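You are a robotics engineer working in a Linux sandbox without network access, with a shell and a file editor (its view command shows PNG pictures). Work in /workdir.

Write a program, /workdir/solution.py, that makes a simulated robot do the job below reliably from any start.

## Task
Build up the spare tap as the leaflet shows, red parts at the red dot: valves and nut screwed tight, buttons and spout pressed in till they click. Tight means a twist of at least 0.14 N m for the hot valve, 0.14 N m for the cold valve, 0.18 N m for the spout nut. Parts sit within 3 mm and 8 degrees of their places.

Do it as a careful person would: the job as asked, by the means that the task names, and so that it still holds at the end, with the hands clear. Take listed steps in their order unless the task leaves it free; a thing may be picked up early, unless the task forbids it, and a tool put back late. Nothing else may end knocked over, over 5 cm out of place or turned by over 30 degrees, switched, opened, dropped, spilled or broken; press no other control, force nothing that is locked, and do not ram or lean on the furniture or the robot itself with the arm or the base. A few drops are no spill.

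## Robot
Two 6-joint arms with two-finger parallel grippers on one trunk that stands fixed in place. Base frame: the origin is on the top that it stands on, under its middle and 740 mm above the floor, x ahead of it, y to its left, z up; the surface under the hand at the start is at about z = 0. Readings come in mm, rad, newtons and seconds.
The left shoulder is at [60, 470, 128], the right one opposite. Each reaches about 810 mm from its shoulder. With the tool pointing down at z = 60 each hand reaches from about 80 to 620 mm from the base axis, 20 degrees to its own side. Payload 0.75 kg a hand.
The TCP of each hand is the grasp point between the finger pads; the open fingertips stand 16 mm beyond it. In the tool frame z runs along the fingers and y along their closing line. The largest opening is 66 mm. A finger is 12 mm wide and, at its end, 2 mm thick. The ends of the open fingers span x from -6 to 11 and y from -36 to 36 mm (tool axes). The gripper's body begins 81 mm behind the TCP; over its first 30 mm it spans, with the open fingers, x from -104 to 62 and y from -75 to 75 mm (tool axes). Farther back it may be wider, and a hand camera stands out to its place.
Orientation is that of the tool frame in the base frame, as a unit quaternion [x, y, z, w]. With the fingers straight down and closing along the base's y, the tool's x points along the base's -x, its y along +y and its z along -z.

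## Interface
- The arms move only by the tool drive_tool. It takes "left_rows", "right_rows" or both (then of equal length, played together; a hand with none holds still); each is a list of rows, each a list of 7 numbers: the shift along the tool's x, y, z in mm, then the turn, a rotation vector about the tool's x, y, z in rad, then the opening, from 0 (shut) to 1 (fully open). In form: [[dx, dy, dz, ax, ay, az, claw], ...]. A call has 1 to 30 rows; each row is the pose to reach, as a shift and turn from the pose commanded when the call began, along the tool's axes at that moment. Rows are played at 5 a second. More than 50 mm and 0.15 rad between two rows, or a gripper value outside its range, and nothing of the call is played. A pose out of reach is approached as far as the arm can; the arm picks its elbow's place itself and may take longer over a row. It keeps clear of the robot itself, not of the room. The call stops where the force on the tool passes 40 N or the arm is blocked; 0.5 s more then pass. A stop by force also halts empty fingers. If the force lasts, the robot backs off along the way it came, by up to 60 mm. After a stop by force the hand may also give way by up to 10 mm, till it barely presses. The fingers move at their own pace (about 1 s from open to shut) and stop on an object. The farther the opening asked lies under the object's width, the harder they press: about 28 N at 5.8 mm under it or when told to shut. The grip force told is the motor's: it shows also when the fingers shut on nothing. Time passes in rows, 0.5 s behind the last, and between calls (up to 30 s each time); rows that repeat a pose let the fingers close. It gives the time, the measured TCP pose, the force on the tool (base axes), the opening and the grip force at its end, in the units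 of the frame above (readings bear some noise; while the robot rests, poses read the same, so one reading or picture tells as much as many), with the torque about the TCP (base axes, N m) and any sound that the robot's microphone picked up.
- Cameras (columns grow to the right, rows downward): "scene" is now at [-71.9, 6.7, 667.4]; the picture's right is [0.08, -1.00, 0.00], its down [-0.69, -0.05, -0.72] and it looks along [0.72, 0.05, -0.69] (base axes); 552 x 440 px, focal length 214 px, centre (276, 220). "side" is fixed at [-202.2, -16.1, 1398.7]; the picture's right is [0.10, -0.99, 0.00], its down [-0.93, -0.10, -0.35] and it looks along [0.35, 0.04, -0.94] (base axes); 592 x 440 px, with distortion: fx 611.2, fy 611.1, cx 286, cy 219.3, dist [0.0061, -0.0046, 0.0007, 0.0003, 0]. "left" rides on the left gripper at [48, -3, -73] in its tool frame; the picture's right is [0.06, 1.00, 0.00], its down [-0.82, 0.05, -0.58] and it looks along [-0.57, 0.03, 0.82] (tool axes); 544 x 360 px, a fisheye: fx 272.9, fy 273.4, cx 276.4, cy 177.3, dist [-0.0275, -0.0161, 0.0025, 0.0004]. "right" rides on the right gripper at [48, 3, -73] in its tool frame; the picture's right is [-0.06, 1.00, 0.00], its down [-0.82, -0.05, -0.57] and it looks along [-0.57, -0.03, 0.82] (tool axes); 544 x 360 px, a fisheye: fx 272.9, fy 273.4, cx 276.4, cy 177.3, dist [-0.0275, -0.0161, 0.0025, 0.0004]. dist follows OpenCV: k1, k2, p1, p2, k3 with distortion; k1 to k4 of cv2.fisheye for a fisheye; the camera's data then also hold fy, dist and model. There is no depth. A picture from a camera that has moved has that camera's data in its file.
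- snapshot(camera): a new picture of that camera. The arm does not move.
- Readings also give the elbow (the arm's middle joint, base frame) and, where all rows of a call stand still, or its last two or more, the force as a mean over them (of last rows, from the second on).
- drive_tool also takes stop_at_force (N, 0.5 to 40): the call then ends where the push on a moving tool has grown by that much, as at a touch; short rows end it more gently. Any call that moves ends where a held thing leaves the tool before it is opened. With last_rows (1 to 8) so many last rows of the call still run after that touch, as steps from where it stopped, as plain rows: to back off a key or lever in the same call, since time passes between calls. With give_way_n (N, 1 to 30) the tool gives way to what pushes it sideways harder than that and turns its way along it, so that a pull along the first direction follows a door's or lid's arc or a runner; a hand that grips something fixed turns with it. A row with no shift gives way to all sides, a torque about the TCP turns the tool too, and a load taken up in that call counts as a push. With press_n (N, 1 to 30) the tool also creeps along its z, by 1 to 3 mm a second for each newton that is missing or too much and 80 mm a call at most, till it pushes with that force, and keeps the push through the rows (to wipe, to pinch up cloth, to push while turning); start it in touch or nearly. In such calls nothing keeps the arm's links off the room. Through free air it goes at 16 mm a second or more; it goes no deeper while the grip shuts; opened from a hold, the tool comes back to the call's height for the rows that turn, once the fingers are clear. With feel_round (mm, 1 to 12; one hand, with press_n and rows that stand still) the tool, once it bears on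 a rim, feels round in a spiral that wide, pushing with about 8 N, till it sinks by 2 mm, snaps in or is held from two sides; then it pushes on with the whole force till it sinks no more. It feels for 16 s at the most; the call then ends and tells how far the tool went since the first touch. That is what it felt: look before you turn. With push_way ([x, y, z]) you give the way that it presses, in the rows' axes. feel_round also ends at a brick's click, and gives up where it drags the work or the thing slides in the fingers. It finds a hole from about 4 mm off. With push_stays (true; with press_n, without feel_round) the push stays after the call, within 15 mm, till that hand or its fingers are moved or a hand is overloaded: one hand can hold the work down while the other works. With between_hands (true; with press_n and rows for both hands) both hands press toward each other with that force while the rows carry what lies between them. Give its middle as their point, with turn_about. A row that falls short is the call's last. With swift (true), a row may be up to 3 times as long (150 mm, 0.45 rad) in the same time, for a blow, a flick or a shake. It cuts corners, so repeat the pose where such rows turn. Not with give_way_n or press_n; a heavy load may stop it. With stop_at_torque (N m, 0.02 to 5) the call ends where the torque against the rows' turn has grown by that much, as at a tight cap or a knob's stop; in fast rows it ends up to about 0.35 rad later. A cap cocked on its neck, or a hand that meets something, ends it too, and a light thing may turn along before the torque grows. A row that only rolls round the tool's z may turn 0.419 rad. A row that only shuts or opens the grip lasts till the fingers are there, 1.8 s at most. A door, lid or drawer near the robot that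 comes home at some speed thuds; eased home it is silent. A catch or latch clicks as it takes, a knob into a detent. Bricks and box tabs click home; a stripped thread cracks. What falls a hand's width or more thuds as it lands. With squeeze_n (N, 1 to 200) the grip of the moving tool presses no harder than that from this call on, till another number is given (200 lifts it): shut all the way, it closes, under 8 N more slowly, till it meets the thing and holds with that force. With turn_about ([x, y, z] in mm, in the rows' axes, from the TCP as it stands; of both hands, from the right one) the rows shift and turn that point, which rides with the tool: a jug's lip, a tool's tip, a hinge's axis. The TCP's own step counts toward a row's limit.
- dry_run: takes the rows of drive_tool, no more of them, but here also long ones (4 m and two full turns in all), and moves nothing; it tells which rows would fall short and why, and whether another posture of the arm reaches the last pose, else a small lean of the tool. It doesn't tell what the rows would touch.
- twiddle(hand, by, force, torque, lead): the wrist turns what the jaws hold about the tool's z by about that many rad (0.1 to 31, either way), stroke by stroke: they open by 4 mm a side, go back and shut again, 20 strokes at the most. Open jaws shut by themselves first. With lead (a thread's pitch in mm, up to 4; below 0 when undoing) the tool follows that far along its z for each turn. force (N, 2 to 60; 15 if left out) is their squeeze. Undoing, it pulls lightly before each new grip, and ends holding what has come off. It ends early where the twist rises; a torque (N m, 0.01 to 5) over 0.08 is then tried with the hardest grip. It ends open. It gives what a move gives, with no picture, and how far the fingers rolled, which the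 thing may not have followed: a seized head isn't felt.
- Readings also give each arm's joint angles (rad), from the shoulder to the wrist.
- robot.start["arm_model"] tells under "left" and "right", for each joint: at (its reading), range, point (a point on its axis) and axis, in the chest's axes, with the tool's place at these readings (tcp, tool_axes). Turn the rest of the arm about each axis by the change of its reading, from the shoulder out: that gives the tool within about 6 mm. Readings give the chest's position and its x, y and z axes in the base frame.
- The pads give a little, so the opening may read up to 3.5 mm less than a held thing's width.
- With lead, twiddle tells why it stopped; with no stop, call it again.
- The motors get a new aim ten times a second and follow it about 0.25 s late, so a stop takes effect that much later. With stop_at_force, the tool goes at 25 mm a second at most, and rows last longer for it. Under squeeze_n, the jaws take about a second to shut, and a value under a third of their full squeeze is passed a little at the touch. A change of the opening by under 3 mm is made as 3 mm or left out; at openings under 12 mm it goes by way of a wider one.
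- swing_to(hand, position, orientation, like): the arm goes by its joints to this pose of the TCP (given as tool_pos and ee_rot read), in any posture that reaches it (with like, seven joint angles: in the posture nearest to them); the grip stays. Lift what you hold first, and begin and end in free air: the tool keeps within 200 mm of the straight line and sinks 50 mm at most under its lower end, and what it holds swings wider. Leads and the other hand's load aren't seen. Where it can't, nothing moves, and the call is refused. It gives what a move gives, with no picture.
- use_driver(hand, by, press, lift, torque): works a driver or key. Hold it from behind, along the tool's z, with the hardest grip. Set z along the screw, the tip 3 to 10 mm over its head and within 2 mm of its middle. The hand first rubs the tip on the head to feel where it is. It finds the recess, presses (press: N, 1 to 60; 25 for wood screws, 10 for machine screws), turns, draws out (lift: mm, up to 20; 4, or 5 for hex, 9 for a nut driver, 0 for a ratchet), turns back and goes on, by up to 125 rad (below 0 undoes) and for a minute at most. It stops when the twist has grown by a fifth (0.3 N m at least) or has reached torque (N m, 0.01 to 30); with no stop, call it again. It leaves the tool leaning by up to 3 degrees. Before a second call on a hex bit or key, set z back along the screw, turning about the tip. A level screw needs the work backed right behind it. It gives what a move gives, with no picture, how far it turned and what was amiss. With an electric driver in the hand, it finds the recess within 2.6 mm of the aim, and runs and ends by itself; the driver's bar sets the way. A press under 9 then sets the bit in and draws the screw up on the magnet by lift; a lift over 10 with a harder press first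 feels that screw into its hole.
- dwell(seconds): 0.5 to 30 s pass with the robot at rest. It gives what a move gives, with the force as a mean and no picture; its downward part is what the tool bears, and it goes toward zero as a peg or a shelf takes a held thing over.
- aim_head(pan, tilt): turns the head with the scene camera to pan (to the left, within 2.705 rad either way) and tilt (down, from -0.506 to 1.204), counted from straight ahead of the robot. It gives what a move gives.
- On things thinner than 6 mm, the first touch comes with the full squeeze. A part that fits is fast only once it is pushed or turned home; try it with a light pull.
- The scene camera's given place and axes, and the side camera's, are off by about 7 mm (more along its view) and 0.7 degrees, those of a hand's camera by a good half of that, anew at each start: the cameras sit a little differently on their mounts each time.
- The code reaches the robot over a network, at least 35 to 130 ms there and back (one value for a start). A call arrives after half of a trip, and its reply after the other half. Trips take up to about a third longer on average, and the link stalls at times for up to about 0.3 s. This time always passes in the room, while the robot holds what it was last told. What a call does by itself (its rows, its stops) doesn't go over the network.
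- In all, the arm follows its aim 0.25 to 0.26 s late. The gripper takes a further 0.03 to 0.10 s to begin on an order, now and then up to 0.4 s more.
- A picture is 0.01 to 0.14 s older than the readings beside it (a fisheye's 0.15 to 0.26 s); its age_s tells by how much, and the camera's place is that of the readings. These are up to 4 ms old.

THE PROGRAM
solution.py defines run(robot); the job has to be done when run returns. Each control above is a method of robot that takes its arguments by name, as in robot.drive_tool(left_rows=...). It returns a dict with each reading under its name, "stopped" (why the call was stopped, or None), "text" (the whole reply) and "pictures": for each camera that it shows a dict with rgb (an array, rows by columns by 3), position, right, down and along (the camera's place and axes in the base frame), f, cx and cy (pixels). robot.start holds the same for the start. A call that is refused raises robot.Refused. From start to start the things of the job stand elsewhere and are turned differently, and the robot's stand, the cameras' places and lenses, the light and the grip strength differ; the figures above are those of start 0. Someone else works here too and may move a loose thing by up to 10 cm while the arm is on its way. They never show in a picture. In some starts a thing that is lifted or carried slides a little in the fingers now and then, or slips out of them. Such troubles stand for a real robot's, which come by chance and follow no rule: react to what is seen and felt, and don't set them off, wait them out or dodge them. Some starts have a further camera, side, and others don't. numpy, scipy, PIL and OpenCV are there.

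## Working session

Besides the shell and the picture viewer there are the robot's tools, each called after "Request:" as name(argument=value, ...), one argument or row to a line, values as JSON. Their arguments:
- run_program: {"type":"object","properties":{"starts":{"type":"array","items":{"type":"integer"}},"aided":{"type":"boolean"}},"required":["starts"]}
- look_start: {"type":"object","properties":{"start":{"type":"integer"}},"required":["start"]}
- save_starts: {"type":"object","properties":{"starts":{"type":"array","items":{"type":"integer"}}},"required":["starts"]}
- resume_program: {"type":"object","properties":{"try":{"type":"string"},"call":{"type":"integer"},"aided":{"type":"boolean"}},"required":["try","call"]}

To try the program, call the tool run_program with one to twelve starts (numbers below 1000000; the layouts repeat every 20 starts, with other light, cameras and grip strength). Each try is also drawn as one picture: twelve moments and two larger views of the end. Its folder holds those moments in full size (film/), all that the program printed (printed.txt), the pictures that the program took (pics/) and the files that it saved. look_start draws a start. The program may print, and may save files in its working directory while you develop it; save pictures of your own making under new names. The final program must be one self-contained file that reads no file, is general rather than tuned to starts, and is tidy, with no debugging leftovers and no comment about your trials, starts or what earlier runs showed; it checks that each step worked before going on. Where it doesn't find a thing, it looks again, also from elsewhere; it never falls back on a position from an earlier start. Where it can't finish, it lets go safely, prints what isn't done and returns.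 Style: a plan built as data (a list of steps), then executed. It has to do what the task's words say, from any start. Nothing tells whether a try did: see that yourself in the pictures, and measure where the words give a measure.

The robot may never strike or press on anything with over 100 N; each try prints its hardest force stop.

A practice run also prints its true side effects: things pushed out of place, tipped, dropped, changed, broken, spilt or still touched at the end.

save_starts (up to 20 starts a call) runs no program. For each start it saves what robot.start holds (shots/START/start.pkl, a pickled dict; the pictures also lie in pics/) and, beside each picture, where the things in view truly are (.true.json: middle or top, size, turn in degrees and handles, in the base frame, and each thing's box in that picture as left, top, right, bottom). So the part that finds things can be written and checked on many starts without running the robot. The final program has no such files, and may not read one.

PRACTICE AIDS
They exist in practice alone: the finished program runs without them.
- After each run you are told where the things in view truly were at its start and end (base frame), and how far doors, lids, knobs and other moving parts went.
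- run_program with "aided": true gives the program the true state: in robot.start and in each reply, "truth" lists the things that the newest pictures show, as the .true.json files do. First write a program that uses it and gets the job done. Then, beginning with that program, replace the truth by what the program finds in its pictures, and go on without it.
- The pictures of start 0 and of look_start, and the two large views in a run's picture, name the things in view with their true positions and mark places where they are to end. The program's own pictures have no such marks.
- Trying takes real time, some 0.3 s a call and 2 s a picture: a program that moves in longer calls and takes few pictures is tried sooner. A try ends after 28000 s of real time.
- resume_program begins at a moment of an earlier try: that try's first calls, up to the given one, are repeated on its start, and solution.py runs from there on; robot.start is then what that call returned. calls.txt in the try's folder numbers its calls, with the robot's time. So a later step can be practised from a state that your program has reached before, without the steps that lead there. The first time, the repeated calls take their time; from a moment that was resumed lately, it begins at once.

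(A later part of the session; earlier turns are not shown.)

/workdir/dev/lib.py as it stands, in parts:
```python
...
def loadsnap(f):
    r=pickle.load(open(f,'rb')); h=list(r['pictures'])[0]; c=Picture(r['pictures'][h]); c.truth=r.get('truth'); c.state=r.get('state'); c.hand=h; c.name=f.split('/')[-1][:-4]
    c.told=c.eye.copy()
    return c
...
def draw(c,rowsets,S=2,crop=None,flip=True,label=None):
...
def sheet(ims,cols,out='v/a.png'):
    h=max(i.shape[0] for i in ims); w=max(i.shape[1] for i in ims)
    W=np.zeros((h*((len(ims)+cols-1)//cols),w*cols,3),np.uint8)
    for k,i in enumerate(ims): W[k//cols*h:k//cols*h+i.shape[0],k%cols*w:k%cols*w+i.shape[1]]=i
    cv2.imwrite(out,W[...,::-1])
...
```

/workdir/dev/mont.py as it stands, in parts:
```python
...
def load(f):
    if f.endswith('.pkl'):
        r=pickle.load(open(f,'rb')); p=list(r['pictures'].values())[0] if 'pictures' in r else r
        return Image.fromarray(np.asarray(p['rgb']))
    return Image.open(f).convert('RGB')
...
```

View /workdir/v/a.png

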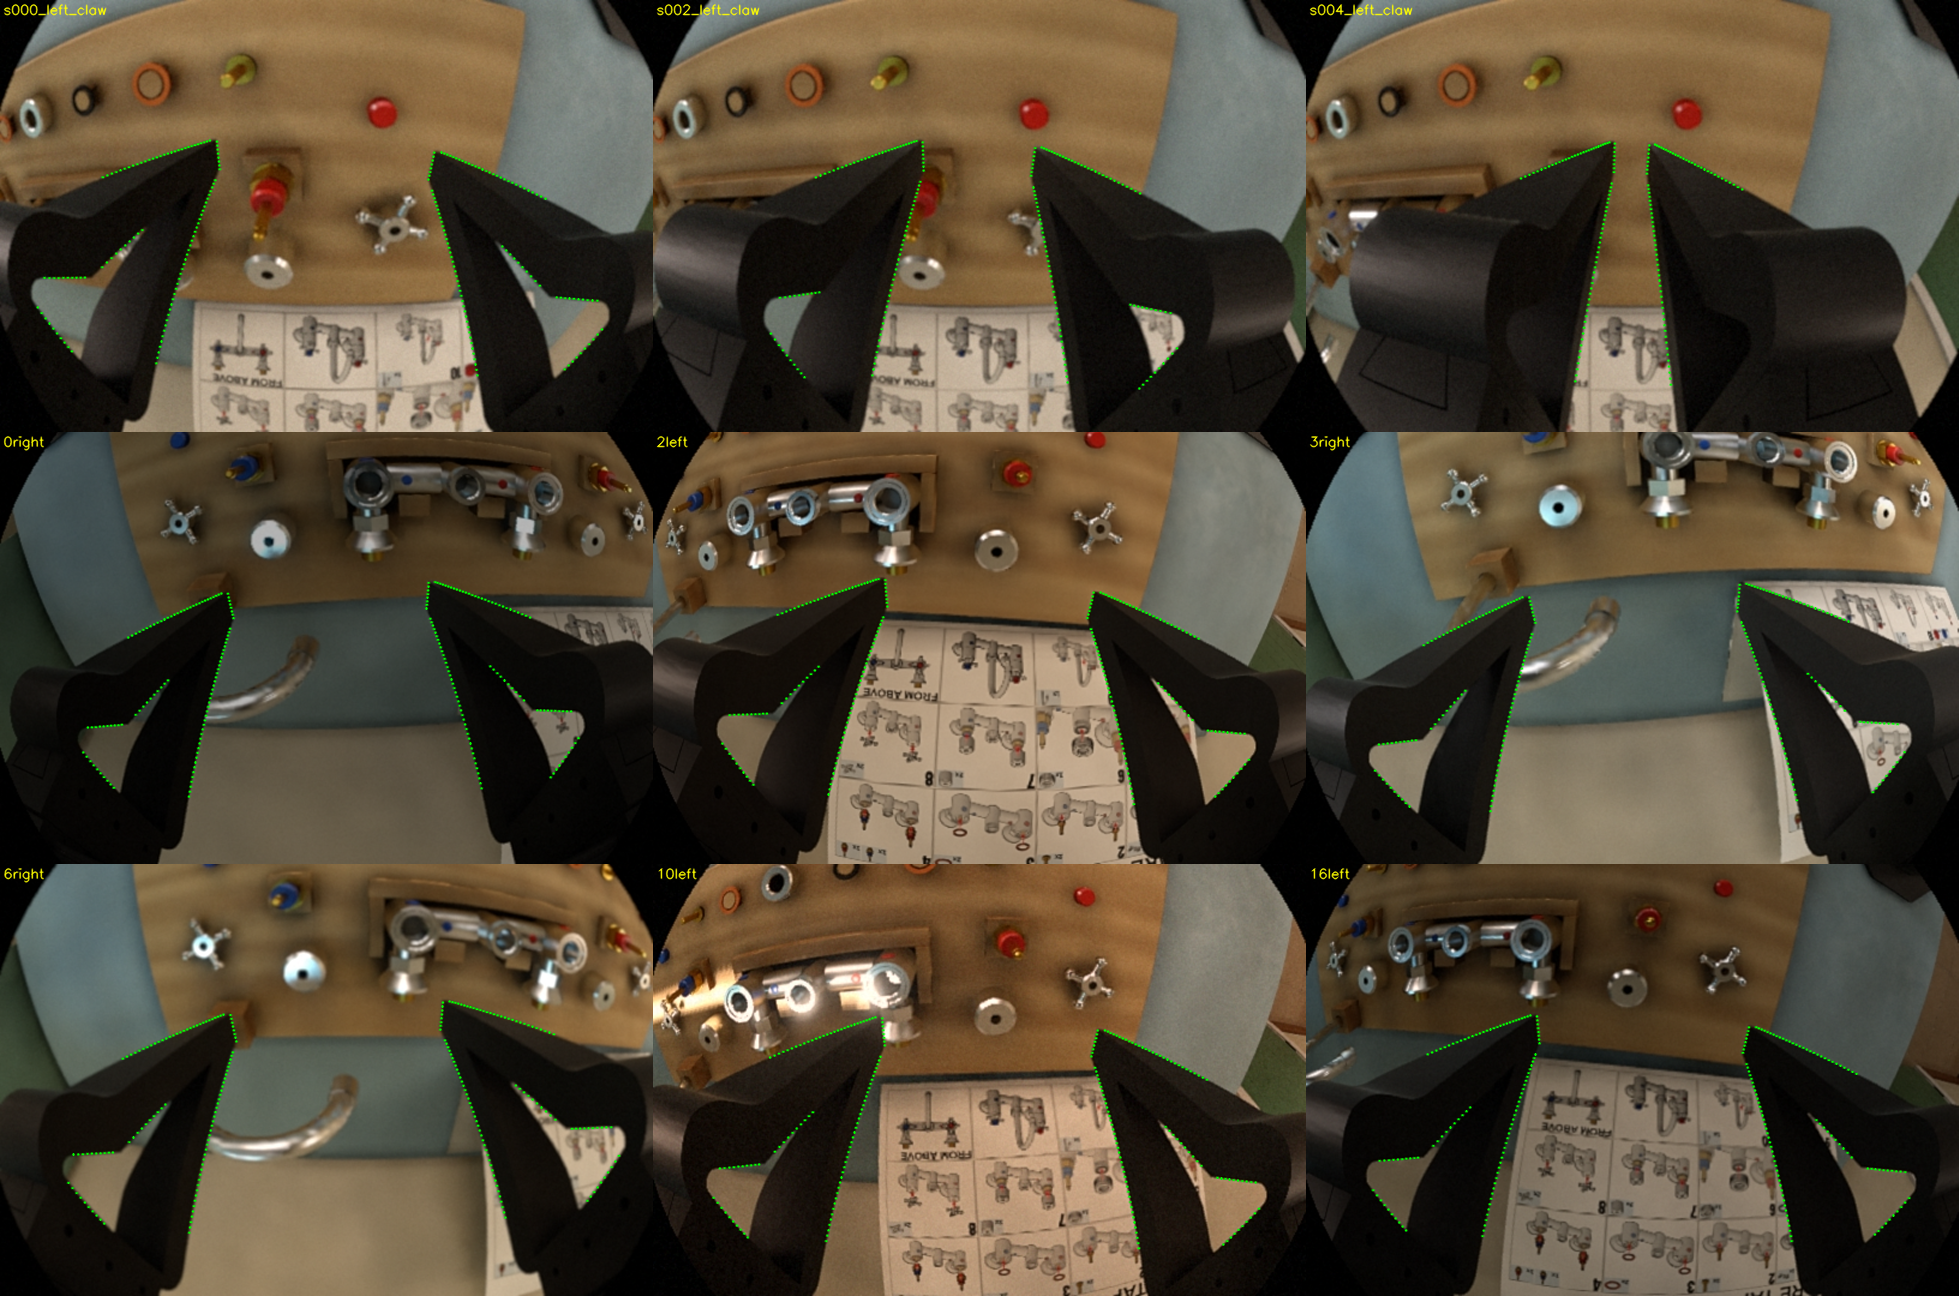

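```bash
cd /workdir; cat runs/005_start0/printed.txt | head -60; python3 - <<'E'
import pickle
L=pickle.load(open('runs/005_start0/log.pkl','rb'))
print(L[5][1]['text'])
for t,r in L[4:95]: print(r['t'],r['left_tool_pos'],r['left_joint angles'],r['left_ft_force'])
E
```

```text
start t 4.4 p [326.3  54.6 155.3] rot [-0.57 -0.34  0.11] F [0.5, 0.4, 0.8] T [0.05, 0.06, 0.02] w 66.0 0.0 None
dwell t 7.0 p [326.3  54.6 155.3] rot [-0.57 -0.34  0.11] F [0.6, 0.5, 0.2] T [0.05, 0.06, -0.01] w 66.0 0.0 None
dwell t 12.5 p [326.3  54.6 155.3] rot [-0.57 -0.34  0.11] F [0.1, 0.7, 1.6] T [0.04, 0.07, 0.0] w 66.0 0.0 None
tang
[[ 1.    2.    3.    4.    5.    6.    7.    6.    5.    4.    3.    2.    1.    0.   -1.   -2.   -3.   -4.   -5.   -6.   -7.   -6.   -5.   -4.   -3.   -2.   -1.    0.  ]
 [ 0.    0.12  0.34  1.74  2.54  3.58  4.44  4.44  4.44  4.44  4.36  2.66  2.66  1.76  0.3  -0.14 -0.7  -1.6  -4.02 -4.38 -5.48 -5.84 -5.84 -5.9  -5.9  -5.18 -4.16 -2.84]
 [ 0.   -0.16 -0.12 -0.32 -1.22 -0.94 -0.92 -0.92 -0.92 -0.92 -0.98 -0.88 -0.88 -1.18 -1.4  -1.48 -1.4  -1.7  -1.64 -1.66 -1.86 -1.88 -1.88 -1.8  -1.8  -1.76 -1.62 -1.38]
 [ 0.   -0.6  -0.6  -1.2  -3.   -3.1  -3.2  -3.2  -3.2  -3.2  -3.2  -3.4  -3.4  -3.2  -3.2  -3.2  -3.3  -3.2  -3.8  -3.8  -3.9  -3.9  -3.9  -3.9  -3.9  -3.9  -4.   -3.9 ]]
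rad
[[ 1.    2.    3.    4.    5.    6.    7.    6.    5.    4.    3.    2.    1.    0.   -1.   -2.   -3.   -4.   -5.   -6.   -7.   -6.   -5.   -4.   -3.   -2.   -1.    0.  ]
 [ 0.58  0.82  1.06  1.18  1.04  1.08  1.18  1.18  1.18  1.32  1.32  1.5   1.36  1.6   1.92  1.82  2.02  2.08  2.26  2.18  2.38  2.38  2.38  2.3   2.24  2.16  2.16  2.14]
 [ 0.06  1.74  1.92  2.76  3.78  5.06  5.26  5.26  5.26  5.24  5.24  3.5   3.02  1.7   0.44 -0.26 -1.86 -2.44 -3.18 -3.74 -5.84 -5.84 -5.84 -4.4  -4.32 -2.88 -1.88 -1.02]
 [ 0.1  -0.5   0.2   0.4  -0.4   0.    0.2   0.2   0.2   0.2   0.2  -3.4  -4.1  -7.   -8.5  -9.3  -9.1  -9.3  -9.4  -9.2  -9.3  -9.3  -9.3  -7.1  -7.   -3.5  -1.4   0.2 ]]
z
[[ 1.    2.    3.    4.    5.    6.    7.    6.    5.    4.    3.    2.    1.    0.   -1.   -2.   -3.   -4.   -5.   -6.   -7.   -6.   -5.   -4.   -3.   -2.   -1.    0.  ]
 [-0.02 -0.2  -0.14 -0.12 -0.26 -0.2  -0.14 -0.3  -0.3  -0.32 -0.22 -0.28 -0.46 -0.28 -0.36 -0.1  -0.1  -0.36 -0.26 -0.26 -0.28 -0.28 -0.28 -0.38 -0.32 -0.42 -0.42 -0.04]
 [ 0.36  0.1   0.02 -0.34  0.18  0.6   0.02  0.4   0.4   0.76  1.46  2.04  2.28  2.04  2.48  2.3   2.3   2.48  2.18  2.18  2.54  2.54  2.54  1.84  1.76  1.06  1.06  0.22]
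 [ 0.    1.    1.4   1.4   3.    5.2   5.7   6.    6.1   6.1   5.9   5.8   5.2   3.8   3.7   2.2   1.8   0.7  -2.4  -2.5  -2.5  -2.5  -2.6  -2.9  -2.9  -3.   -3.   -2.9 ]]
dither(0, 0, 0) t 80.8 p [324.8  56.  151.2] rot [0.11 0.   0.11] F [-2.5, 3.4, -1.3] T [-0.02, 0.04, -0.01] w 66.0 0.0 None
dither(0, 0, 0) t 83.2 p [324.6  55.2 152.2] rot [ 0.   -0.11  0.11] F [-0.7, 0.9, 0.8] T [0.03, 0.08, -0.02] w 66.0 0.0 None
dither(0.5, 0, 0) t 85.6 p [325.6  54.3 152.7] rot [-0.34 -0.34  0.  ] F [0.5, -0.1, -0.5] T [-0.06, -0.02, 0.0] w 66.0 0.1 None
dither(0.5, 0, 0) t 88.0 p [326.2  55.3 152. ] rot [-0.23 -0.23  0.11] F [-0.9, 1.1, 0.1] T [-0.04, 0.03, -0.01] w 66.0 0.0 None
dither(0, 0.5, 0) t 90.4 p [326.6  55.9 151.9] rot [-0.11 -0.23  0.11] F [-1.0, 0.8, 0.1] T [-0.02, 0.01, 0.01] w 66.0 0.1 None
dither(0, -0.5, 0) t 92.8 p [325.2  54.9 151.8] rot [-0.23 -0.23  0.  ] F [-0.1, 0.6, 0.0] T [0.02, 0.04, -0.02] w 66.0 0.0 None
dither(0, 0, 1) t 95.2 p [326.   55.4 152.5] rot [-0.11 -0.23  0.11] F [0.1, 0.5, 0.0] T [-0.03, 0.05, 0.0] w 66.0 0.1 None
dither(-1, 0, -1) t 97.5 p [324.7  55.  151.3] rot [-0.11 -0.23  0.  ] F [1.1, 0.2, 0.1] T [-0.04, 0.08, -0.04] w 66.0 0.2 None
claw1 t 101.5 p [233.  198.3 149.2] rot [0.34 0.11 0.23] F [1.9, -2.7, 0.7] T [0.05, -0.02, 0.0] w 66.0 0.0 None
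claw0.75 t 103.6 p [231.9 199.  149.2] rot [0.23 0.23 0.23] F [1.4, -2.6, 0.5] T [0.1, 0.01, -0.03] w 50.0 0.1 None
claw0.5 t 105.6 p [231.9 199.  149.2] rot [0.23 0.23 0.23] F [2.1, -1.2, -1.0] T [-0.04, -0.08, 0.01] w 33.0 0.0 None
claw0.3 t 107.7 p [231.9 199.  149.2] rot [0.23 0.23 0.23] F [1.2, -0.9, -0.1] T [-0.06, -0.06, 0.02] w 20.1 0.0 None
claw0.15 t 109.8 p [231.9 199.  149.2] rot [0.23 0.23 0.23] F [0.1, -1.1, -1.1] T [-0.03, -0.04, 0.01] w 9.9 0.1 None
claw0 t 111.8 p [231.9 199.  149.2] rot [0.23 0.23 0.23] F [0.8, -1.6, -0.6] T [-0.03, -0.03, -0.01] w 0.0 22.2 None
yaw t 116.7 p [258.2  64.3 171.4] rot [0. 0. 0.] F [-2.3, 3.7, -0.9] T [-0.06, -0.01, 0.01] w 66.0 0.2 None
yaw t 119.2 p [260.2  58.7 169.9] rot [ -0.12  -0.23 -39.77] F [-2.2, 3.6, -1.3] T [-0.09, -0.02, -0.01] w 66.0 0.2 None
yaw t 121.7 p [259.8  59.4 169.9] rot [  0.    -0.12 -80.18] F [-1.3, 1.7, -0.9] T [-0.04, 0.0, 0.0] w 66.0 0.0 None
yaw t 124.1 p [259.8  59.5 169.9] rot [   0.14    0.14 -119.9 ] F [-1.4, 1.4, 0.2] T [-0.05, -0.01, 0.01] w 66.0 0.1 None
yaw t 126.6 p [259.7  59.7 169.9] rot [  0.12   0.   -80.34] F [-0.7, 1.9, -1.1] T [-0.09, -0.02, 0.02] w 66.0 0.2 None
yaw t 129.1 p [259.   59.8 169.9] rot [  0.12   0.23 -40.35] F [-1.4, 2.7, -1.3] T [-0.07, -0.03, 0.01] w 66.0 0.0 None
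yaw t 131.5 p [260.5  59.  169.8] rot [-0.23 -0.11  0.11] F [0.4, -1.2, 0.2] T [0.01, 0.06, 0.03] w 66.0 0.1 None
yaw t 134.0 p [260.1  58.9 169.8] rot [-0.12  0.12 39.99] F [0.3, -1.4, 0.4] T [0.02, 0.03, 0.01] w 66.0 0.1 None
yaw t 136.5 p [260.8  59.5 169.4] rot [-0.12 -0.12 80.02] F [1.3, -2.0, 0.4] T [-0.03, 0.06, -0.02] w 66.0 0.0 None
yaw t 138.3 p [260.3  62.6 167.5] rot [  0.68  -0.27 111.7 ] F [0.3, -2.2, 0.3] T [0.1, 0.04, 0.0] w 66.0 0.1 None
t: 14.1
left_tool_pos: [326.3, 54.8, 154.7]
left_ee_rot: [-0.001, 1.0, -0.004, 0.003]
left_ft_force: [1.1, -0.3, 1.1]
left_ft_torque: [0.06, 0.03, 0.0]
left_grip_width: 66.0
left_gripper_force: 0.0
left_joint angles: [1.0, 0.48, 0.0, 1.131, 0.0, 1.52, 1.0]
left_elbow: [163.0, 309.2, 367.1]
right_tool_pos: [201.0, -328.6, 261.1]
right_ee_rot: [-0.001, 1.0, 0.004, 0.004]
right_ft_force: [2.1, 0.8, 0.7]
right_ft_torque: [0.06, -0.1, 0.02]
right_grip_width: 66.0
right_gripper_force: 0.1
right_joint angles: [0.787, -0.527, 0.0, 1.953, 0.0, 1.705, 0.785]
right_elbow: [-10.0, -541.1, 416.9]
left joints allow a turn about the tool's z of: [4.014, -1.92]
chest position: [0.0, 0.0, 127.8]
chest axes: [[1.0, 0.0, 0.0], [0.0, 1.0, 0.0], [0.0, 0.0, 1.0]]
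head pan, tilt: [0.075, 0.761]
13.3 [326.3, 54.6, 155.3] [1.0, 0.48, 0.0, 1.129, 0.0, 1.52, 1.0] [0.1, -0.1, 1.6]
14.1 [326.3, 54.8, 154.7] [1.0, 0.48, 0.0, 1.131, 0.0, 1.52, 1.0] [1.1, -0.3, 1.1]
14.9 [326.5, 54.9, 154.7] [1.0, 0.48, 0.0, 1.131, 0.0, 1.52, 1.0] [0.5, -1.5, -0.2]
15.7 [327.5, 55.9, 154.1] [0.997, 0.48, 0.0, 1.133, 0.0, 1.52, 0.998] [0.4, -0.5, 0.8]
16.4 [327.6, 57.1, 152.3] [0.997, 0.48, 0.0, 1.14, 0.0, 1.517, 0.997] [0.5, -0.9, 1.6]
17.2 [328.6, 57.5, 152.2] [0.993, 0.48, 0.0, 1.14, 0.0, 1.517, 0.995] [0.0, -0.4, 0.5]
18.0 [329.3, 58.0, 152.1] [0.991, 0.48, 0.0, 1.14, 0.0, 1.517, 0.993] [-0.2, -1.0, 0.4]
18.8 [329.3, 58.0, 152.1] [0.991, 0.48, 0.0, 1.14, 0.0, 1.517, 0.993] [0.6, 0.6, -0.3]
19.6 [329.3, 58.0, 152.1] [0.991, 0.48, 0.0, 1.14, 0.0, 1.517, 0.993] [0.4, -0.6, 1.5]
20.4 [329.3, 58.0, 152.1] [0.991, 0.48, 0.0, 1.14, 0.0, 1.517, 0.993] [-0.7, -0.1, 0.5]
21.2 [329.2, 58.0, 152.1] [0.991, 0.48, 0.0, 1.14, 0.0, 1.517, 0.995] [0.6, -0.8, 0.6]
21.9 [327.9, 56.9, 151.9] [0.995, 0.48, 0.0, 1.14, 0.0, 1.517, 0.997] [-1.2, 0.2, -0.1]
22.7 [327.9, 56.9, 151.9] [0.995, 0.48, 0.0, 1.14, 0.0, 1.515, 0.998] [1.3, -0.7, 0.6]
23.5 [327.0, 56.6, 152.1] [0.998, 0.48, 0.0, 1.14, 0.0, 1.515, 1.0] [1.0, -0.5, 1.5]
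24.3 [325.7, 55.9, 152.1] [1.0, 0.48, 0.0, 1.14, 0.0, 1.515, 1.004] [-0.1, 0.5, 0.2]
25.1 [325.3, 55.7, 152.1] [1.002, 0.48, 0.0, 1.14, 0.0, 1.515, 1.004] [-1.2, 0.3, 0.0]
25.9 [324.9, 55.3, 152.0] [1.002, 0.48, 0.0, 1.14, 0.0, 1.515, 1.005] [0.1, 1.2, -0.3]
26.6 [324.0, 55.0, 152.1] [1.004, 0.48, 0.0, 1.14, 0.0, 1.515, 1.007] [-0.9, 1.9, 0.5]
27.4 [322.1, 53.5, 151.5] [1.009, 0.48, 0.0, 1.141, 0.0, 1.515, 1.012] [-1.5, 1.6, 0.6]
28.2 [321.8, 53.3, 151.5] [1.011, 0.48, 0.0, 1.141, 0.0, 1.515, 1.014] [-0.9, 1.1, -0.6]
29.0 [320.8, 52.8, 151.4] [1.012, 0.482, 0.0, 1.141, 0.0, 1.515, 1.016] [-2.5, 3.8, -0.5]
29.8 [320.5, 52.6, 151.4] [1.012, 0.482, 0.0, 1.141, 0.0, 1.515, 1.016] [-1.3, 1.8, -1.5]
30.6 [320.5, 52.6, 151.4] [1.012, 0.482, 0.0, 1.141, 0.0, 1.515, 1.016] [-1.4, 2.5, -0.5]
31.4 [320.5, 52.5, 151.4] [1.012, 0.482, 0.0, 1.141, 0.0, 1.515, 1.014] [-0.6, 1.3, -0.6]
32.1 [320.5, 52.5, 151.4] [1.012, 0.482, 0.0, 1.141, 0.0, 1.515, 1.014] [-0.7, 0.6, -0.7]
32.9 [321.1, 52.9, 151.4] [1.012, 0.482, 0.0, 1.14, 0.0, 1.515, 1.012] [-2.3, 1.8, -0.5]
33.7 [322.0, 53.4, 151.3] [1.009, 0.482, 0.0, 1.14, 0.0, 1.515, 1.011] [-2.0, 2.2, -0.7]
34.5 [323.2, 54.0, 151.4] [1.007, 0.482, 0.0, 1.14, 0.0, 1.515, 1.007] [-1.3, 2.8, -0.9]
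35.3 [323.7, 54.3, 151.5] [1.005, 0.482, 0.0, 1.14, 0.0, 1.515, 1.007] [-1.3, 1.4, 0.2]
36.1 [324.9, 53.1, 150.9] [1.005, 0.487, 0.0, 1.133, 0.0, 1.517, 1.005] [-2.5, 2.7, -1.3]
36.9 [325.2, 53.1, 151.6] [1.004, 0.489, 0.0, 1.129, 0.0, 1.52, 1.005] [-2.8, 3.5, -1.6]
37.6 [325.8, 52.5, 151.8] [1.004, 0.492, 0.0, 1.121, 0.0, 1.524, 1.005] [-2.7, 3.8, -1.6]
38.4 [326.3, 51.6, 151.0] [1.004, 0.497, 0.0, 1.117, 0.0, 1.524, 1.004] [-2.6, 4.1, -0.6]
39.2 [327.1, 50.6, 151.4] [1.004, 0.501, 0.0, 1.108, 0.0, 1.527, 1.004] [-2.2, 3.1, -1.2]
40.0 [327.3, 50.5, 151.6] [1.004, 0.501, 0.0, 1.107, 0.0, 1.529, 1.004] [-2.4, 4.4, -1.3]
40.8 [327.3, 50.5, 151.6] [1.004, 0.501, 0.0, 1.107, 0.0, 1.529, 1.004] [-2.9, 4.7, -1.2]
41.6 [327.3, 50.5, 151.6] [1.004, 0.501, 0.0, 1.107, 0.0, 1.529, 1.004] [-0.9, 1.8, -0.8]
42.4 [327.4, 50.6, 151.6] [1.004, 0.501, 0.0, 1.107, 0.0, 1.529, 1.004] [0.8, -1.5, 0.2]
43.1 [327.4, 50.6, 151.6] [1.004, 0.501, 0.0, 1.107, 0.0, 1.529, 1.004] [0.9, -0.9, 0.8]
43.9 [326.5, 52.1, 148.0] [1.004, 0.501, 0.0, 1.119, 0.0, 1.524, 1.004] [3.1, -2.5, 1.8]
44.7 [326.1, 52.4, 147.3] [1.004, 0.501, 0.0, 1.122, 0.0, 1.524, 1.004] [1.6, -2.6, 0.9]
45.5 [325.5, 53.6, 144.4] [1.004, 0.501, 0.0, 1.131, 0.0, 1.52, 1.004] [3.5, -2.8, 0.7]
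46.3 [325.0, 54.8, 142.9] [1.004, 0.501, 0.0, 1.136, 0.0, 1.52, 1.004] [2.5, -4.2, 0.8]
47.1 [324.5, 55.3, 142.1] [1.004, 0.499, 0.0, 1.14, 0.0, 1.52, 1.004] [1.9, -4.9, 0.3]
47.8 [323.7, 56.7, 142.3] [1.004, 0.494, 0.0, 1.152, 0.0, 1.515, 1.004] [2.9, -5.2, 0.3]
48.6 [323.4, 57.2, 142.1] [1.004, 0.49, 0.0, 1.155, 0.0, 1.511, 1.004] [2.5, -4.7, 1.8]
49.4 [323.1, 57.9, 142.0] [1.004, 0.489, 0.0, 1.161, 0.0, 1.51, 1.004] [2.6, -4.9, 1.0]
50.2 [322.7, 58.3, 142.2] [1.004, 0.485, 0.0, 1.166, 0.0, 1.508, 1.004] [3.7, -4.5, 0.5]
51.0 [321.6, 60.1, 142.1] [1.004, 0.476, 0.0, 1.178, 0.0, 1.503, 1.004] [4.2, -6.3, 0.2]
51.8 [321.6, 60.1, 142.1] [1.004, 0.476, 0.0, 1.178, 0.0, 1.503, 1.004] [1.2, -0.6, -0.9]
52.5 [321.6, 60.1, 142.1] [1.004, 0.478, 0.0, 1.178, 0.0, 1.503, 1.004] [0.0, 1.5, -1.3]
53.3 [322.4, 58.9, 144.3] [1.004, 0.478, 0.0, 1.171, 0.0, 1.504, 1.004] [-0.6, 1.7, -1.6]
54.1 [322.4, 58.8, 144.4] [1.004, 0.478, 0.0, 1.169, 0.0, 1.504, 1.004] [-1.0, 2.2, -1.7]
54.9 [323.2, 57.6, 147.9] [1.004, 0.478, 0.0, 1.159, 0.0, 1.51, 1.004] [-2.0, 2.4, -1.0]
55.7 [323.8, 56.8, 150.0] [1.004, 0.478, 0.0, 1.152, 0.0, 1.513, 1.004] [-2.0, 3.5, -2.0]
56.5 [324.3, 56.1, 151.6] [1.004, 0.478, 0.0, 1.145, 0.0, 1.517, 1.004] [-3.1, 3.8, -0.5]
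57.3 [324.5, 55.8, 151.6] [1.004, 0.48, 0.0, 1.143, 0.0, 1.517, 1.004] [-2.4, 2.8, -0.8]
58.0 [324.2, 55.9, 152.6] [1.004, 0.48, 0.0, 1.14, 0.0, 1.522, 1.004] [-3.2, 4.0, -1.9]
58.8 [324.2, 56.0, 153.0] [1.004, 0.48, 0.0, 1.136, 0.0, 1.525, 1.004] [-2.2, 3.3, -1.7]
59.6 [324.0, 56.3, 153.0] [1.004, 0.48, 0.0, 1.136, 0.0, 1.527, 1.004] [-2.8, 2.0, -0.9]
60.4 [324.2, 55.8, 154.6] [1.004, 0.48, 0.0, 1.131, 0.0, 1.531, 1.004] [-3.0, 2.4, -0.6]
61.2 [324.5, 55.5, 156.8] [1.004, 0.48, 0.0, 1.122, 0.0, 1.536, 1.004] [-1.6, 4.4, -1.0]
62.0 [324.2, 56.0, 157.3] [1.004, 0.48, 0.0, 1.122, 0.0, 1.539, 1.004] [-1.9, 3.7, -1.4]
62.8 [324.3, 55.6, 157.6] [1.004, 0.48, 0.0, 1.121, 0.0, 1.539, 1.004] [-1.6, 3.1, -1.3]
63.5 [324.3, 55.6, 157.7] [1.004, 0.48, 0.0, 1.121, 0.0, 1.539, 1.004] [-1.5, 2.7, 0.2]
64.3 [324.5, 55.3, 157.7] [1.004, 0.48, 0.0, 1.121, 0.0, 1.538, 1.004] [-1.3, 1.3, 0.5]
65.1 [325.0, 54.8, 157.5] [1.004, 0.48, 0.0, 1.121, 0.0, 1.534, 1.004] [0.1, -0.2, -0.5]
65.9 [325.3, 54.3, 157.4] [1.004, 0.48, 0.0, 1.121, 0.0, 1.531, 1.004] [0.7, -0.9, 0.5]
66.7 [325.3, 54.0, 156.8] [1.004, 0.482, 0.0, 1.122, 0.0, 1.529, 1.004] [0.6, 0.1, 1.5]
67.5 [325.3, 54.3, 155.4] [1.004, 0.482, 0.0, 1.127, 0.0, 1.525, 1.004] [0.5, -1.8, 0.6]
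68.2 [325.5, 53.9, 155.3] [1.004, 0.482, 0.0, 1.127, 0.0, 1.522, 1.004] [-0.1, -1.1, 1.9]
69.0 [325.6, 54.2, 153.8] [1.004, 0.482, 0.0, 1.133, 0.0, 1.518, 1.004] [0.3, -0.7, 1.6]
69.8 [325.6, 54.2, 153.4] [1.004, 0.482, 0.0, 1.133, 0.0, 1.517, 1.004] [0.6, 0.0, 0.2]
70.6 [325.5, 53.9, 152.3] [1.004, 0.482, 0.0, 1.138, 0.0, 1.511, 1.004] [0.2, -0.3, 2.1]
71.4 [325.4, 54.2, 149.2] [1.004, 0.482, 0.0, 1.147, 0.0, 1.504, 1.004] [0.5, -0.7, 0.9]
72.2 [325.4, 54.2, 149.1] [1.004, 0.482, 0.0, 1.147, 0.0, 1.504, 1.004] [0.8, -0.5, 1.5]
73.0 [325.6, 53.9, 149.1] [1.004, 0.482, 0.0, 1.147, 0.0, 1.501, 1.004] [0.5, 0.0, 2.2]
73.8 [325.6, 53.9, 149.1] [1.004, 0.482, 0.0, 1.147, 0.0, 1.501, 1.004] [0.2, -0.1, 1.3]
74.5 [325.6, 53.9, 149.0] [1.004, 0.482, 0.0, 1.147, 0.0, 1.501, 1.004] [1.0, -0.1, 0.3]
75.3 [325.1, 54.4, 148.7] [1.004, 0.483, 0.0, 1.147, 0.0, 1.504, 1.004] [-1.4, 2.2, -0.7]
76.1 [325.1, 54.5, 148.7] [1.004, 0.483, 0.0, 1.147, 0.0, 1.504, 1.004] [-0.7, 1.4, -0.9]
76.9 [324.6, 55.0, 148.6] [1.004, 0.483, 0.0, 1.147, 0.0, 1.51, 1.004] [0.1, 0.5, -1.0]
77.7 [324.6, 55.0, 148.6] [1.004, 0.483, 0.0, 1.147, 0.0, 1.51, 1.004] [-1.9, 0.9, -0.2]
78.5 [324.4, 55.9, 148.7] [1.004, 0.483, 0.0, 1.147, 0.0, 1.515, 1.004] [-1.7, 2.8, -1.7]
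80.8 [324.8, 56.0, 151.2] [1.002, 0.483, 0.0, 1.138, 0.0, 1.522, 1.002] [-2.5, 3.4, -1.3]
83.2 [324.6, 55.2, 152.2] [1.004, 0.483, 0.0, 1.134, 0.0, 1.522, 1.004] [-0.7, 0.9, 0.8]
85.6 [325.6, 54.3, 152.7] [1.004, 0.483, 0.0, 1.133, 0.0, 1.518, 1.004] [0.5, -0.1, -0.5]
88.0 [326.2, 55.3, 152.0] [1.0, 0.483, 0.0, 1.134, 0.0, 1.518, 1.0] [-0.9, 1.1, 0.1]
90.4 [326.6, 55.9, 151.9] [0.998, 0.483, 0.0, 1.134, 0.0, 1.52, 1.0] [-1.0, 0.8, 0.1]
92.8 [325.2, 54.9, 151.8] [1.004, 0.483, 0.0, 1.134, 0.0, 1.518, 1.002] [-0.1, 0.6, 0.0]
95.2 [326.0, 55.4, 152.5] [1.002, 0.483, 0.0, 1.133, 0.0, 1.522, 1.002] [0.1, 0.5, 0.0]
```

```bash
cd /workdir; python3 - <<'E'
import json,glob,numpy as np
for i in range(20):
    T={}
    for f in glob.glob(f'shots/{i}/pics/*.true.json'):
        d=json.load(open(f))
        for t in (d if isinstance(d,list) else d.get('things',d)):
            T.setdefault(t['name'],t)
    b=T['mixer body']; c=b.get('centre') or b.get('middle')
    px,py=c[0]-27,c[1]
    print(i,c,'L-hot %.0f R-cold %.0f mid L %.0f R %.0f'%(np.hypot(px-60,py+75-470),np.hypot(px-60,py-75+470),np.hypot(px-60,py-470),np.hypot(px-60,py+470)),[ (k,T[k].get('centre'),T[k].get('size')) for k in T if 'leaf' in k or 'card' in k])
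print(list(T)); print(T['mixer body'])
E
grep -v "^ *\[" runs/003_start0/printed.txt | tail -5; ls runs/003_start0 | head -30
```

```text
0 [350.0, -20.0, 56.0] L-hot 491 R-cold 458 mid L 556 R 521 []
1 [350.0, -20.0, 56.0] L-hot 491 R-cold 458 mid L 556 R 521 []
2 [350.0, -20.0, 56.0] L-hot 491 R-cold 458 mid L 556 R 521 []
3 [300.0, -20.0, 56.0] L-hot 466 R-cold 431 mid L 534 R 498 []
4 [350.0, -20.0, 56.0] L-hot 491 R-cold 458 mid L 556 R 521 []
5 [300.0, -20.0, 56.0] L-hot 466 R-cold 431 mid L 534 R 498 []
6 [350.0, -20.0, 56.0] L-hot 491 R-cold 458 mid L 556 R 521 []
7 [350.0, -20.0, 56.0] L-hot 491 R-cold 458 mid L 556 R 521 []
8 [350.0, -70.0, 56.0] L-hot 534 R-cold 418 mid L 601 R 479 []
9 [350.0, -20.0, 56.0] L-hot 491 R-cold 458 mid L 556 R 521 []
10 [400.0, -20.0, 56.0] L-hot 520 R-cold 488 mid L 581 R 548 []
11 [400.0, 30.0, 56.0] L-hot 481 R-cold 528 mid L 540 R 590 []
12 [300.0, -20.0, 56.0] L-hot 466 R-cold 431 mid L 534 R 498 []
13 [350.0, -20.0, 56.0] L-hot 491 R-cold 458 mid L 556 R 521 []
14 [399.0, 30.0, 56.0] L-hot 480 R-cold 527 mid L 539 R 589 []
15 [350.0, -20.0, 56.0] L-hot 491 R-cold 458 mid L 556 R 521 []
16 [350.0, -20.0, 56.0] L-hot 491 R-cold 458 mid L 556 R 521 []
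17 [350.0, -20.0, 56.0] L-hot 491 R-cold 458 mid L 556 R 521 []
18 [350.0, -20.0, 56.0] L-hot 491 R-cold 458 mid L 556 R 521 []
19 [350.0, -20.0, 56.0] L-hot 491 R-cold 458 mid L 556 R 521 []
['valve jumper', 'fibre washer', 'valve shroud', 'cross head', 'spout seal', 'hot valve', 'index button', 'cold valve', 'spout nut', 'swan neck spout', 'mixer body']
{'name': 'mixer body', 'centre': [350.0, -20.0, 56.0], 'size': [197.0, 91.0, 64.0], 'yaw': -90.0, 'tilt': 0, 'foot_top_z': [24.0, 88.0], 'box': [252, 178, 348, 230]}
   again t 36.8 p [337.5 239.   64.6] rot [ 0.   -0.11 -0.23] F [0.2, -1.5, 0.3] T [0.07, 0.05, 0.01] w 66.0 0.0 None
up[368, 145, 130] t 38.2 p [364.4 149.2 125.6] rot [ 0.46  0.34 -0.34] F [-1.9, 2.5, -1.2] T [-0.01, -0.06, -0.02] w 66.0 0.1 None
   again t 39.1 p [368.4 144.7 130.6] rot [0.23 0.11 0.23] F [-2.8, 2.2, 0.1] T [-0.07, -0.01, -0.03] w 66.0 0.1 None
shroud[368, 145, 80] t 40.2 p [370.9 141.8  84.7] rot [-0.23 -0.23  0.23] F [0.0, -0.7, 1.4] T [0.08, 0.04, -0.04] w 66.0 0.1 None
   again t 41.0 p [367.8 145.   75.7] rot [ 0.    0.   -0.11] F [1.4, -1.8, 0.9] T [0.06, 0.06, 0.02] w 66.0 0.1 None
calls.txt
film
film.png
log.pkl
pics
printed.txt
s000_left_a.pkl
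s001_left_body.pkl
s002_left_body2.pkl
s003_left_mid.pkl
s004_left_mid2.pkl
s005_left_wash.pkl
s006_left_wash2.pkl
s007_left_seal.pkl
s008_left_nut.pkl
s009_left_up.pkl
s010_left_jump.pkl
s011_left_up.pkl
s012_left_but.pkl
s013_left_up.pkl
s014_left_valve.pkl
s015_left_head.pkl
s016_left_head2.pkl
s017_left_up.pkl
s018_left_shroud.pkl
s019_scene_.pkl
s020_side_.pkl
solution.py
```

```bash
cd /workdir; export OMP_NUM_THREADS=1 OPENBLAS_NUM_THREADS=1; cat > /tmp/t.py <<'E'
import sys; sys.path.insert(0,'dev')
from lib import *
fs=sorted(glob.glob('runs/004_start0/s0*.pkl'))
ims=[]
for i in (39,40,41,36,38,3):
    c=loadsnap(fs[i]); c.rgb=(255*np.clip(c.rgb/200.,0,1)**0.6).astype(np.uint8); ims.append(draw(c,[],S=1.8))
sheet(ims,2)
E
python3 /tmp/t.py
```

```text
(no output)
```

View /workdir/v/a.png

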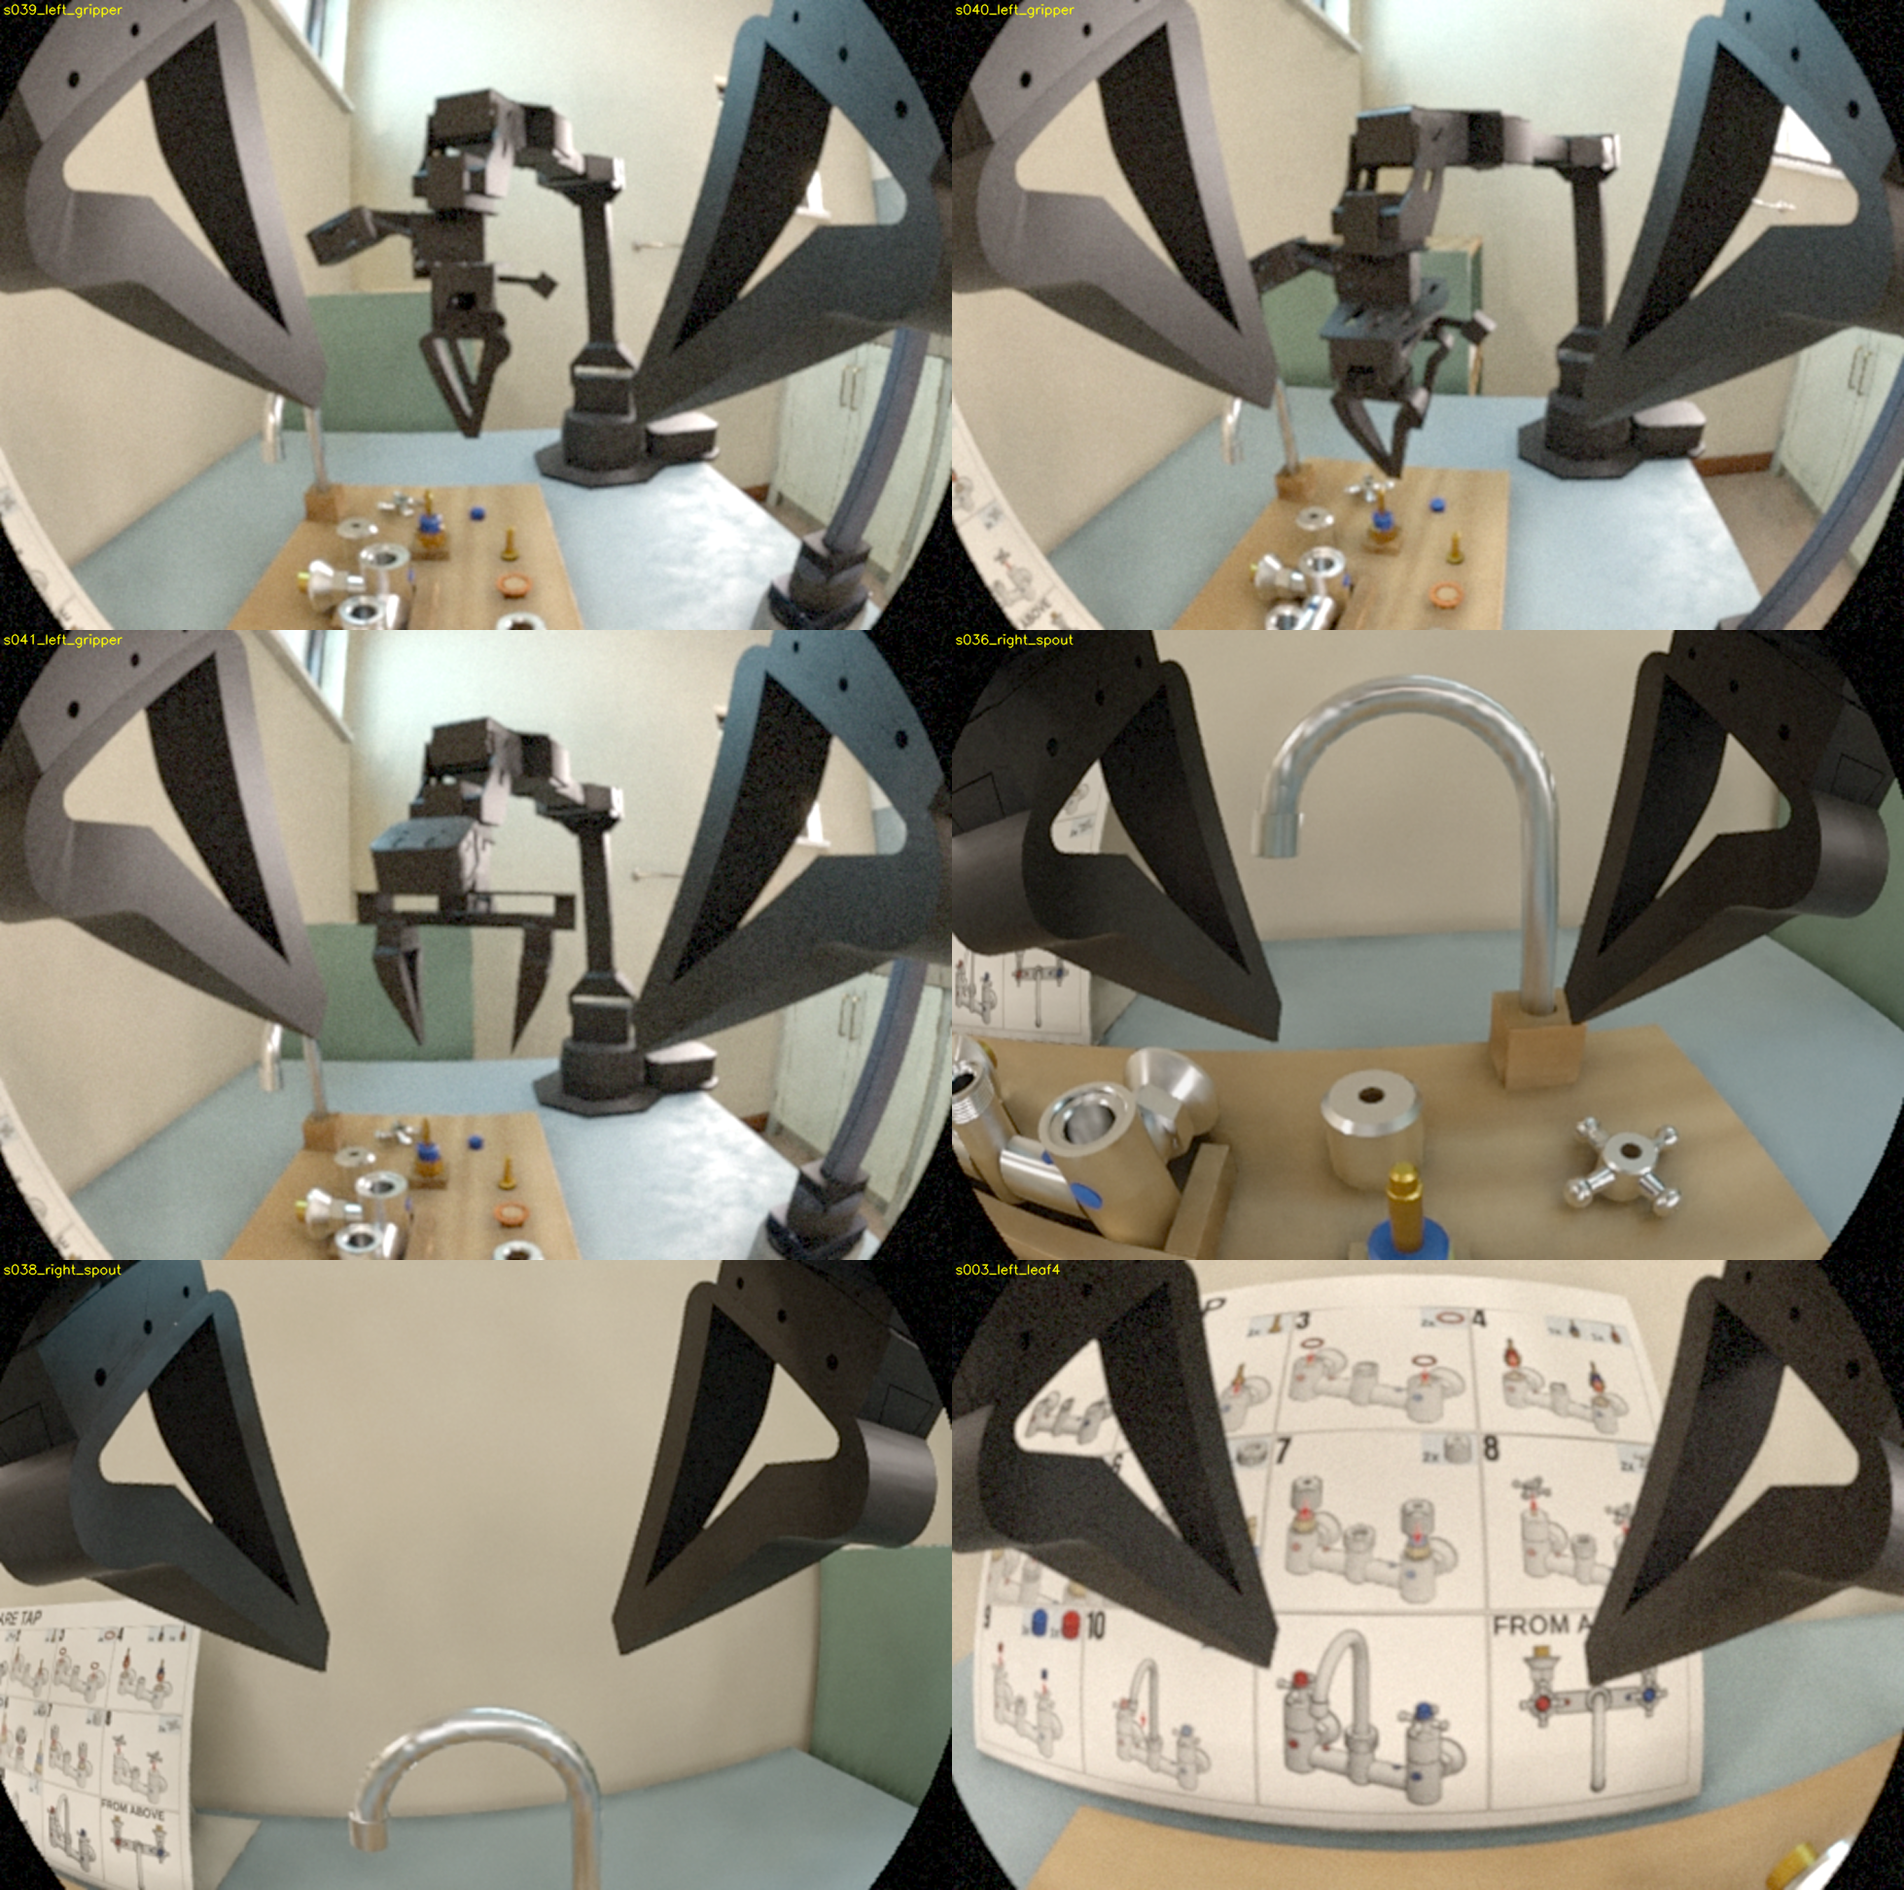

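```bash
cd /workdir; export OMP_NUM_THREADS=1 OPENBLAS_NUM_THREADS=1; python3 - <<'E'
import pickle
P=pickle.load(open('dev/P1.pkl','rb')); print(' '.join(f'{k}={v:.2f}' for k,v in P.items()))
E
cat > /tmp/t.py <<'E'
import sys; sys.path.insert(0,'dev')
from lib import *
fs=sorted(glob.glob('runs/004_start0/s0*.pkl'))
ims=[]
for i,cr in ((5,(215,60,345,190)),(6,(215,60,345,190)),(7,(215,60,345,190)),(8,(215,60,345,190)),(9,(215,60,345,190)),(11,(215,60,345,190)),(19,(215,60,345,190)),(17,(215,60,345,190))):
    c=loadsnap(fs[i]); c.rgb=(255*np.clip(c.rgb/220.,0,1)**0.7).astype(np.uint8); ims.append(draw(c,[],S=3.7,crop=cr))
sheet(ims,4)
E
python3 /tmp/t.py
```

```text
jr=9.34 jz=6.82 jr0=9.04 jz0=2.08 jp=3.93 jt=34.87 jr2=3.07 jt2=36.43 wr=14.77 wz=3.32 wi=9.00 wi2=9.04 wz2=3.12 wb=14.31 wbz=0.43 sr=12.55 sz=2.77 si=7.11 siz=3.68 nr=17.87 nz=16.68 nr2=16.35 nz2=19.31 ni2=10.62 niz2=19.66 ni=8.69 niz=17.12 nb=15.54 nbz=-0.04 vf=14.12 vfz=12.79 vh=11.97 vhz=28.11 vc=10.37 vcz=38.70 vcz0=26.15 vs=3.71 vsz=64.00 vt=2.98 vtz=70.00 hr=19.07 hz=31.98 hr2=15.93 hz2=35.73 hi=4.64 hiz=35.34 cr=11.62 cz=18.55 ci=4.36 ciz=19.50 ca=3.23 caz=14.25 cb=4.44 cbr=24.31 br=8.94 bz=11.01 br0=8.65 bz0=1.42 bx=9.95 py=75.08 pr=19.10 pz=59.32 pr2=15.01 pz2=58.91 pi=10.31 piz=55.99 pi2=10.29 piz2=56.03 mr=14.72 mz=65.07 mi=9.13 miz=61.80 mi2=8.99 miz2=62.05 bar=13.87 barz=20.97 dx=-17.90 dz=40.88 dr=5.78 ty=42.97 tz=34.95 tr=4.09 f0=-26.27 f1=-9.51 fz=16.67 fy=106.88 fy0=94.61 sx=45.99 k0=24.49 k1=43.73 ky0=22.28 ky1=49.79 kz=27.25 vb=18.78 vbz=13.07 bw=140.07 bl=339.42
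```

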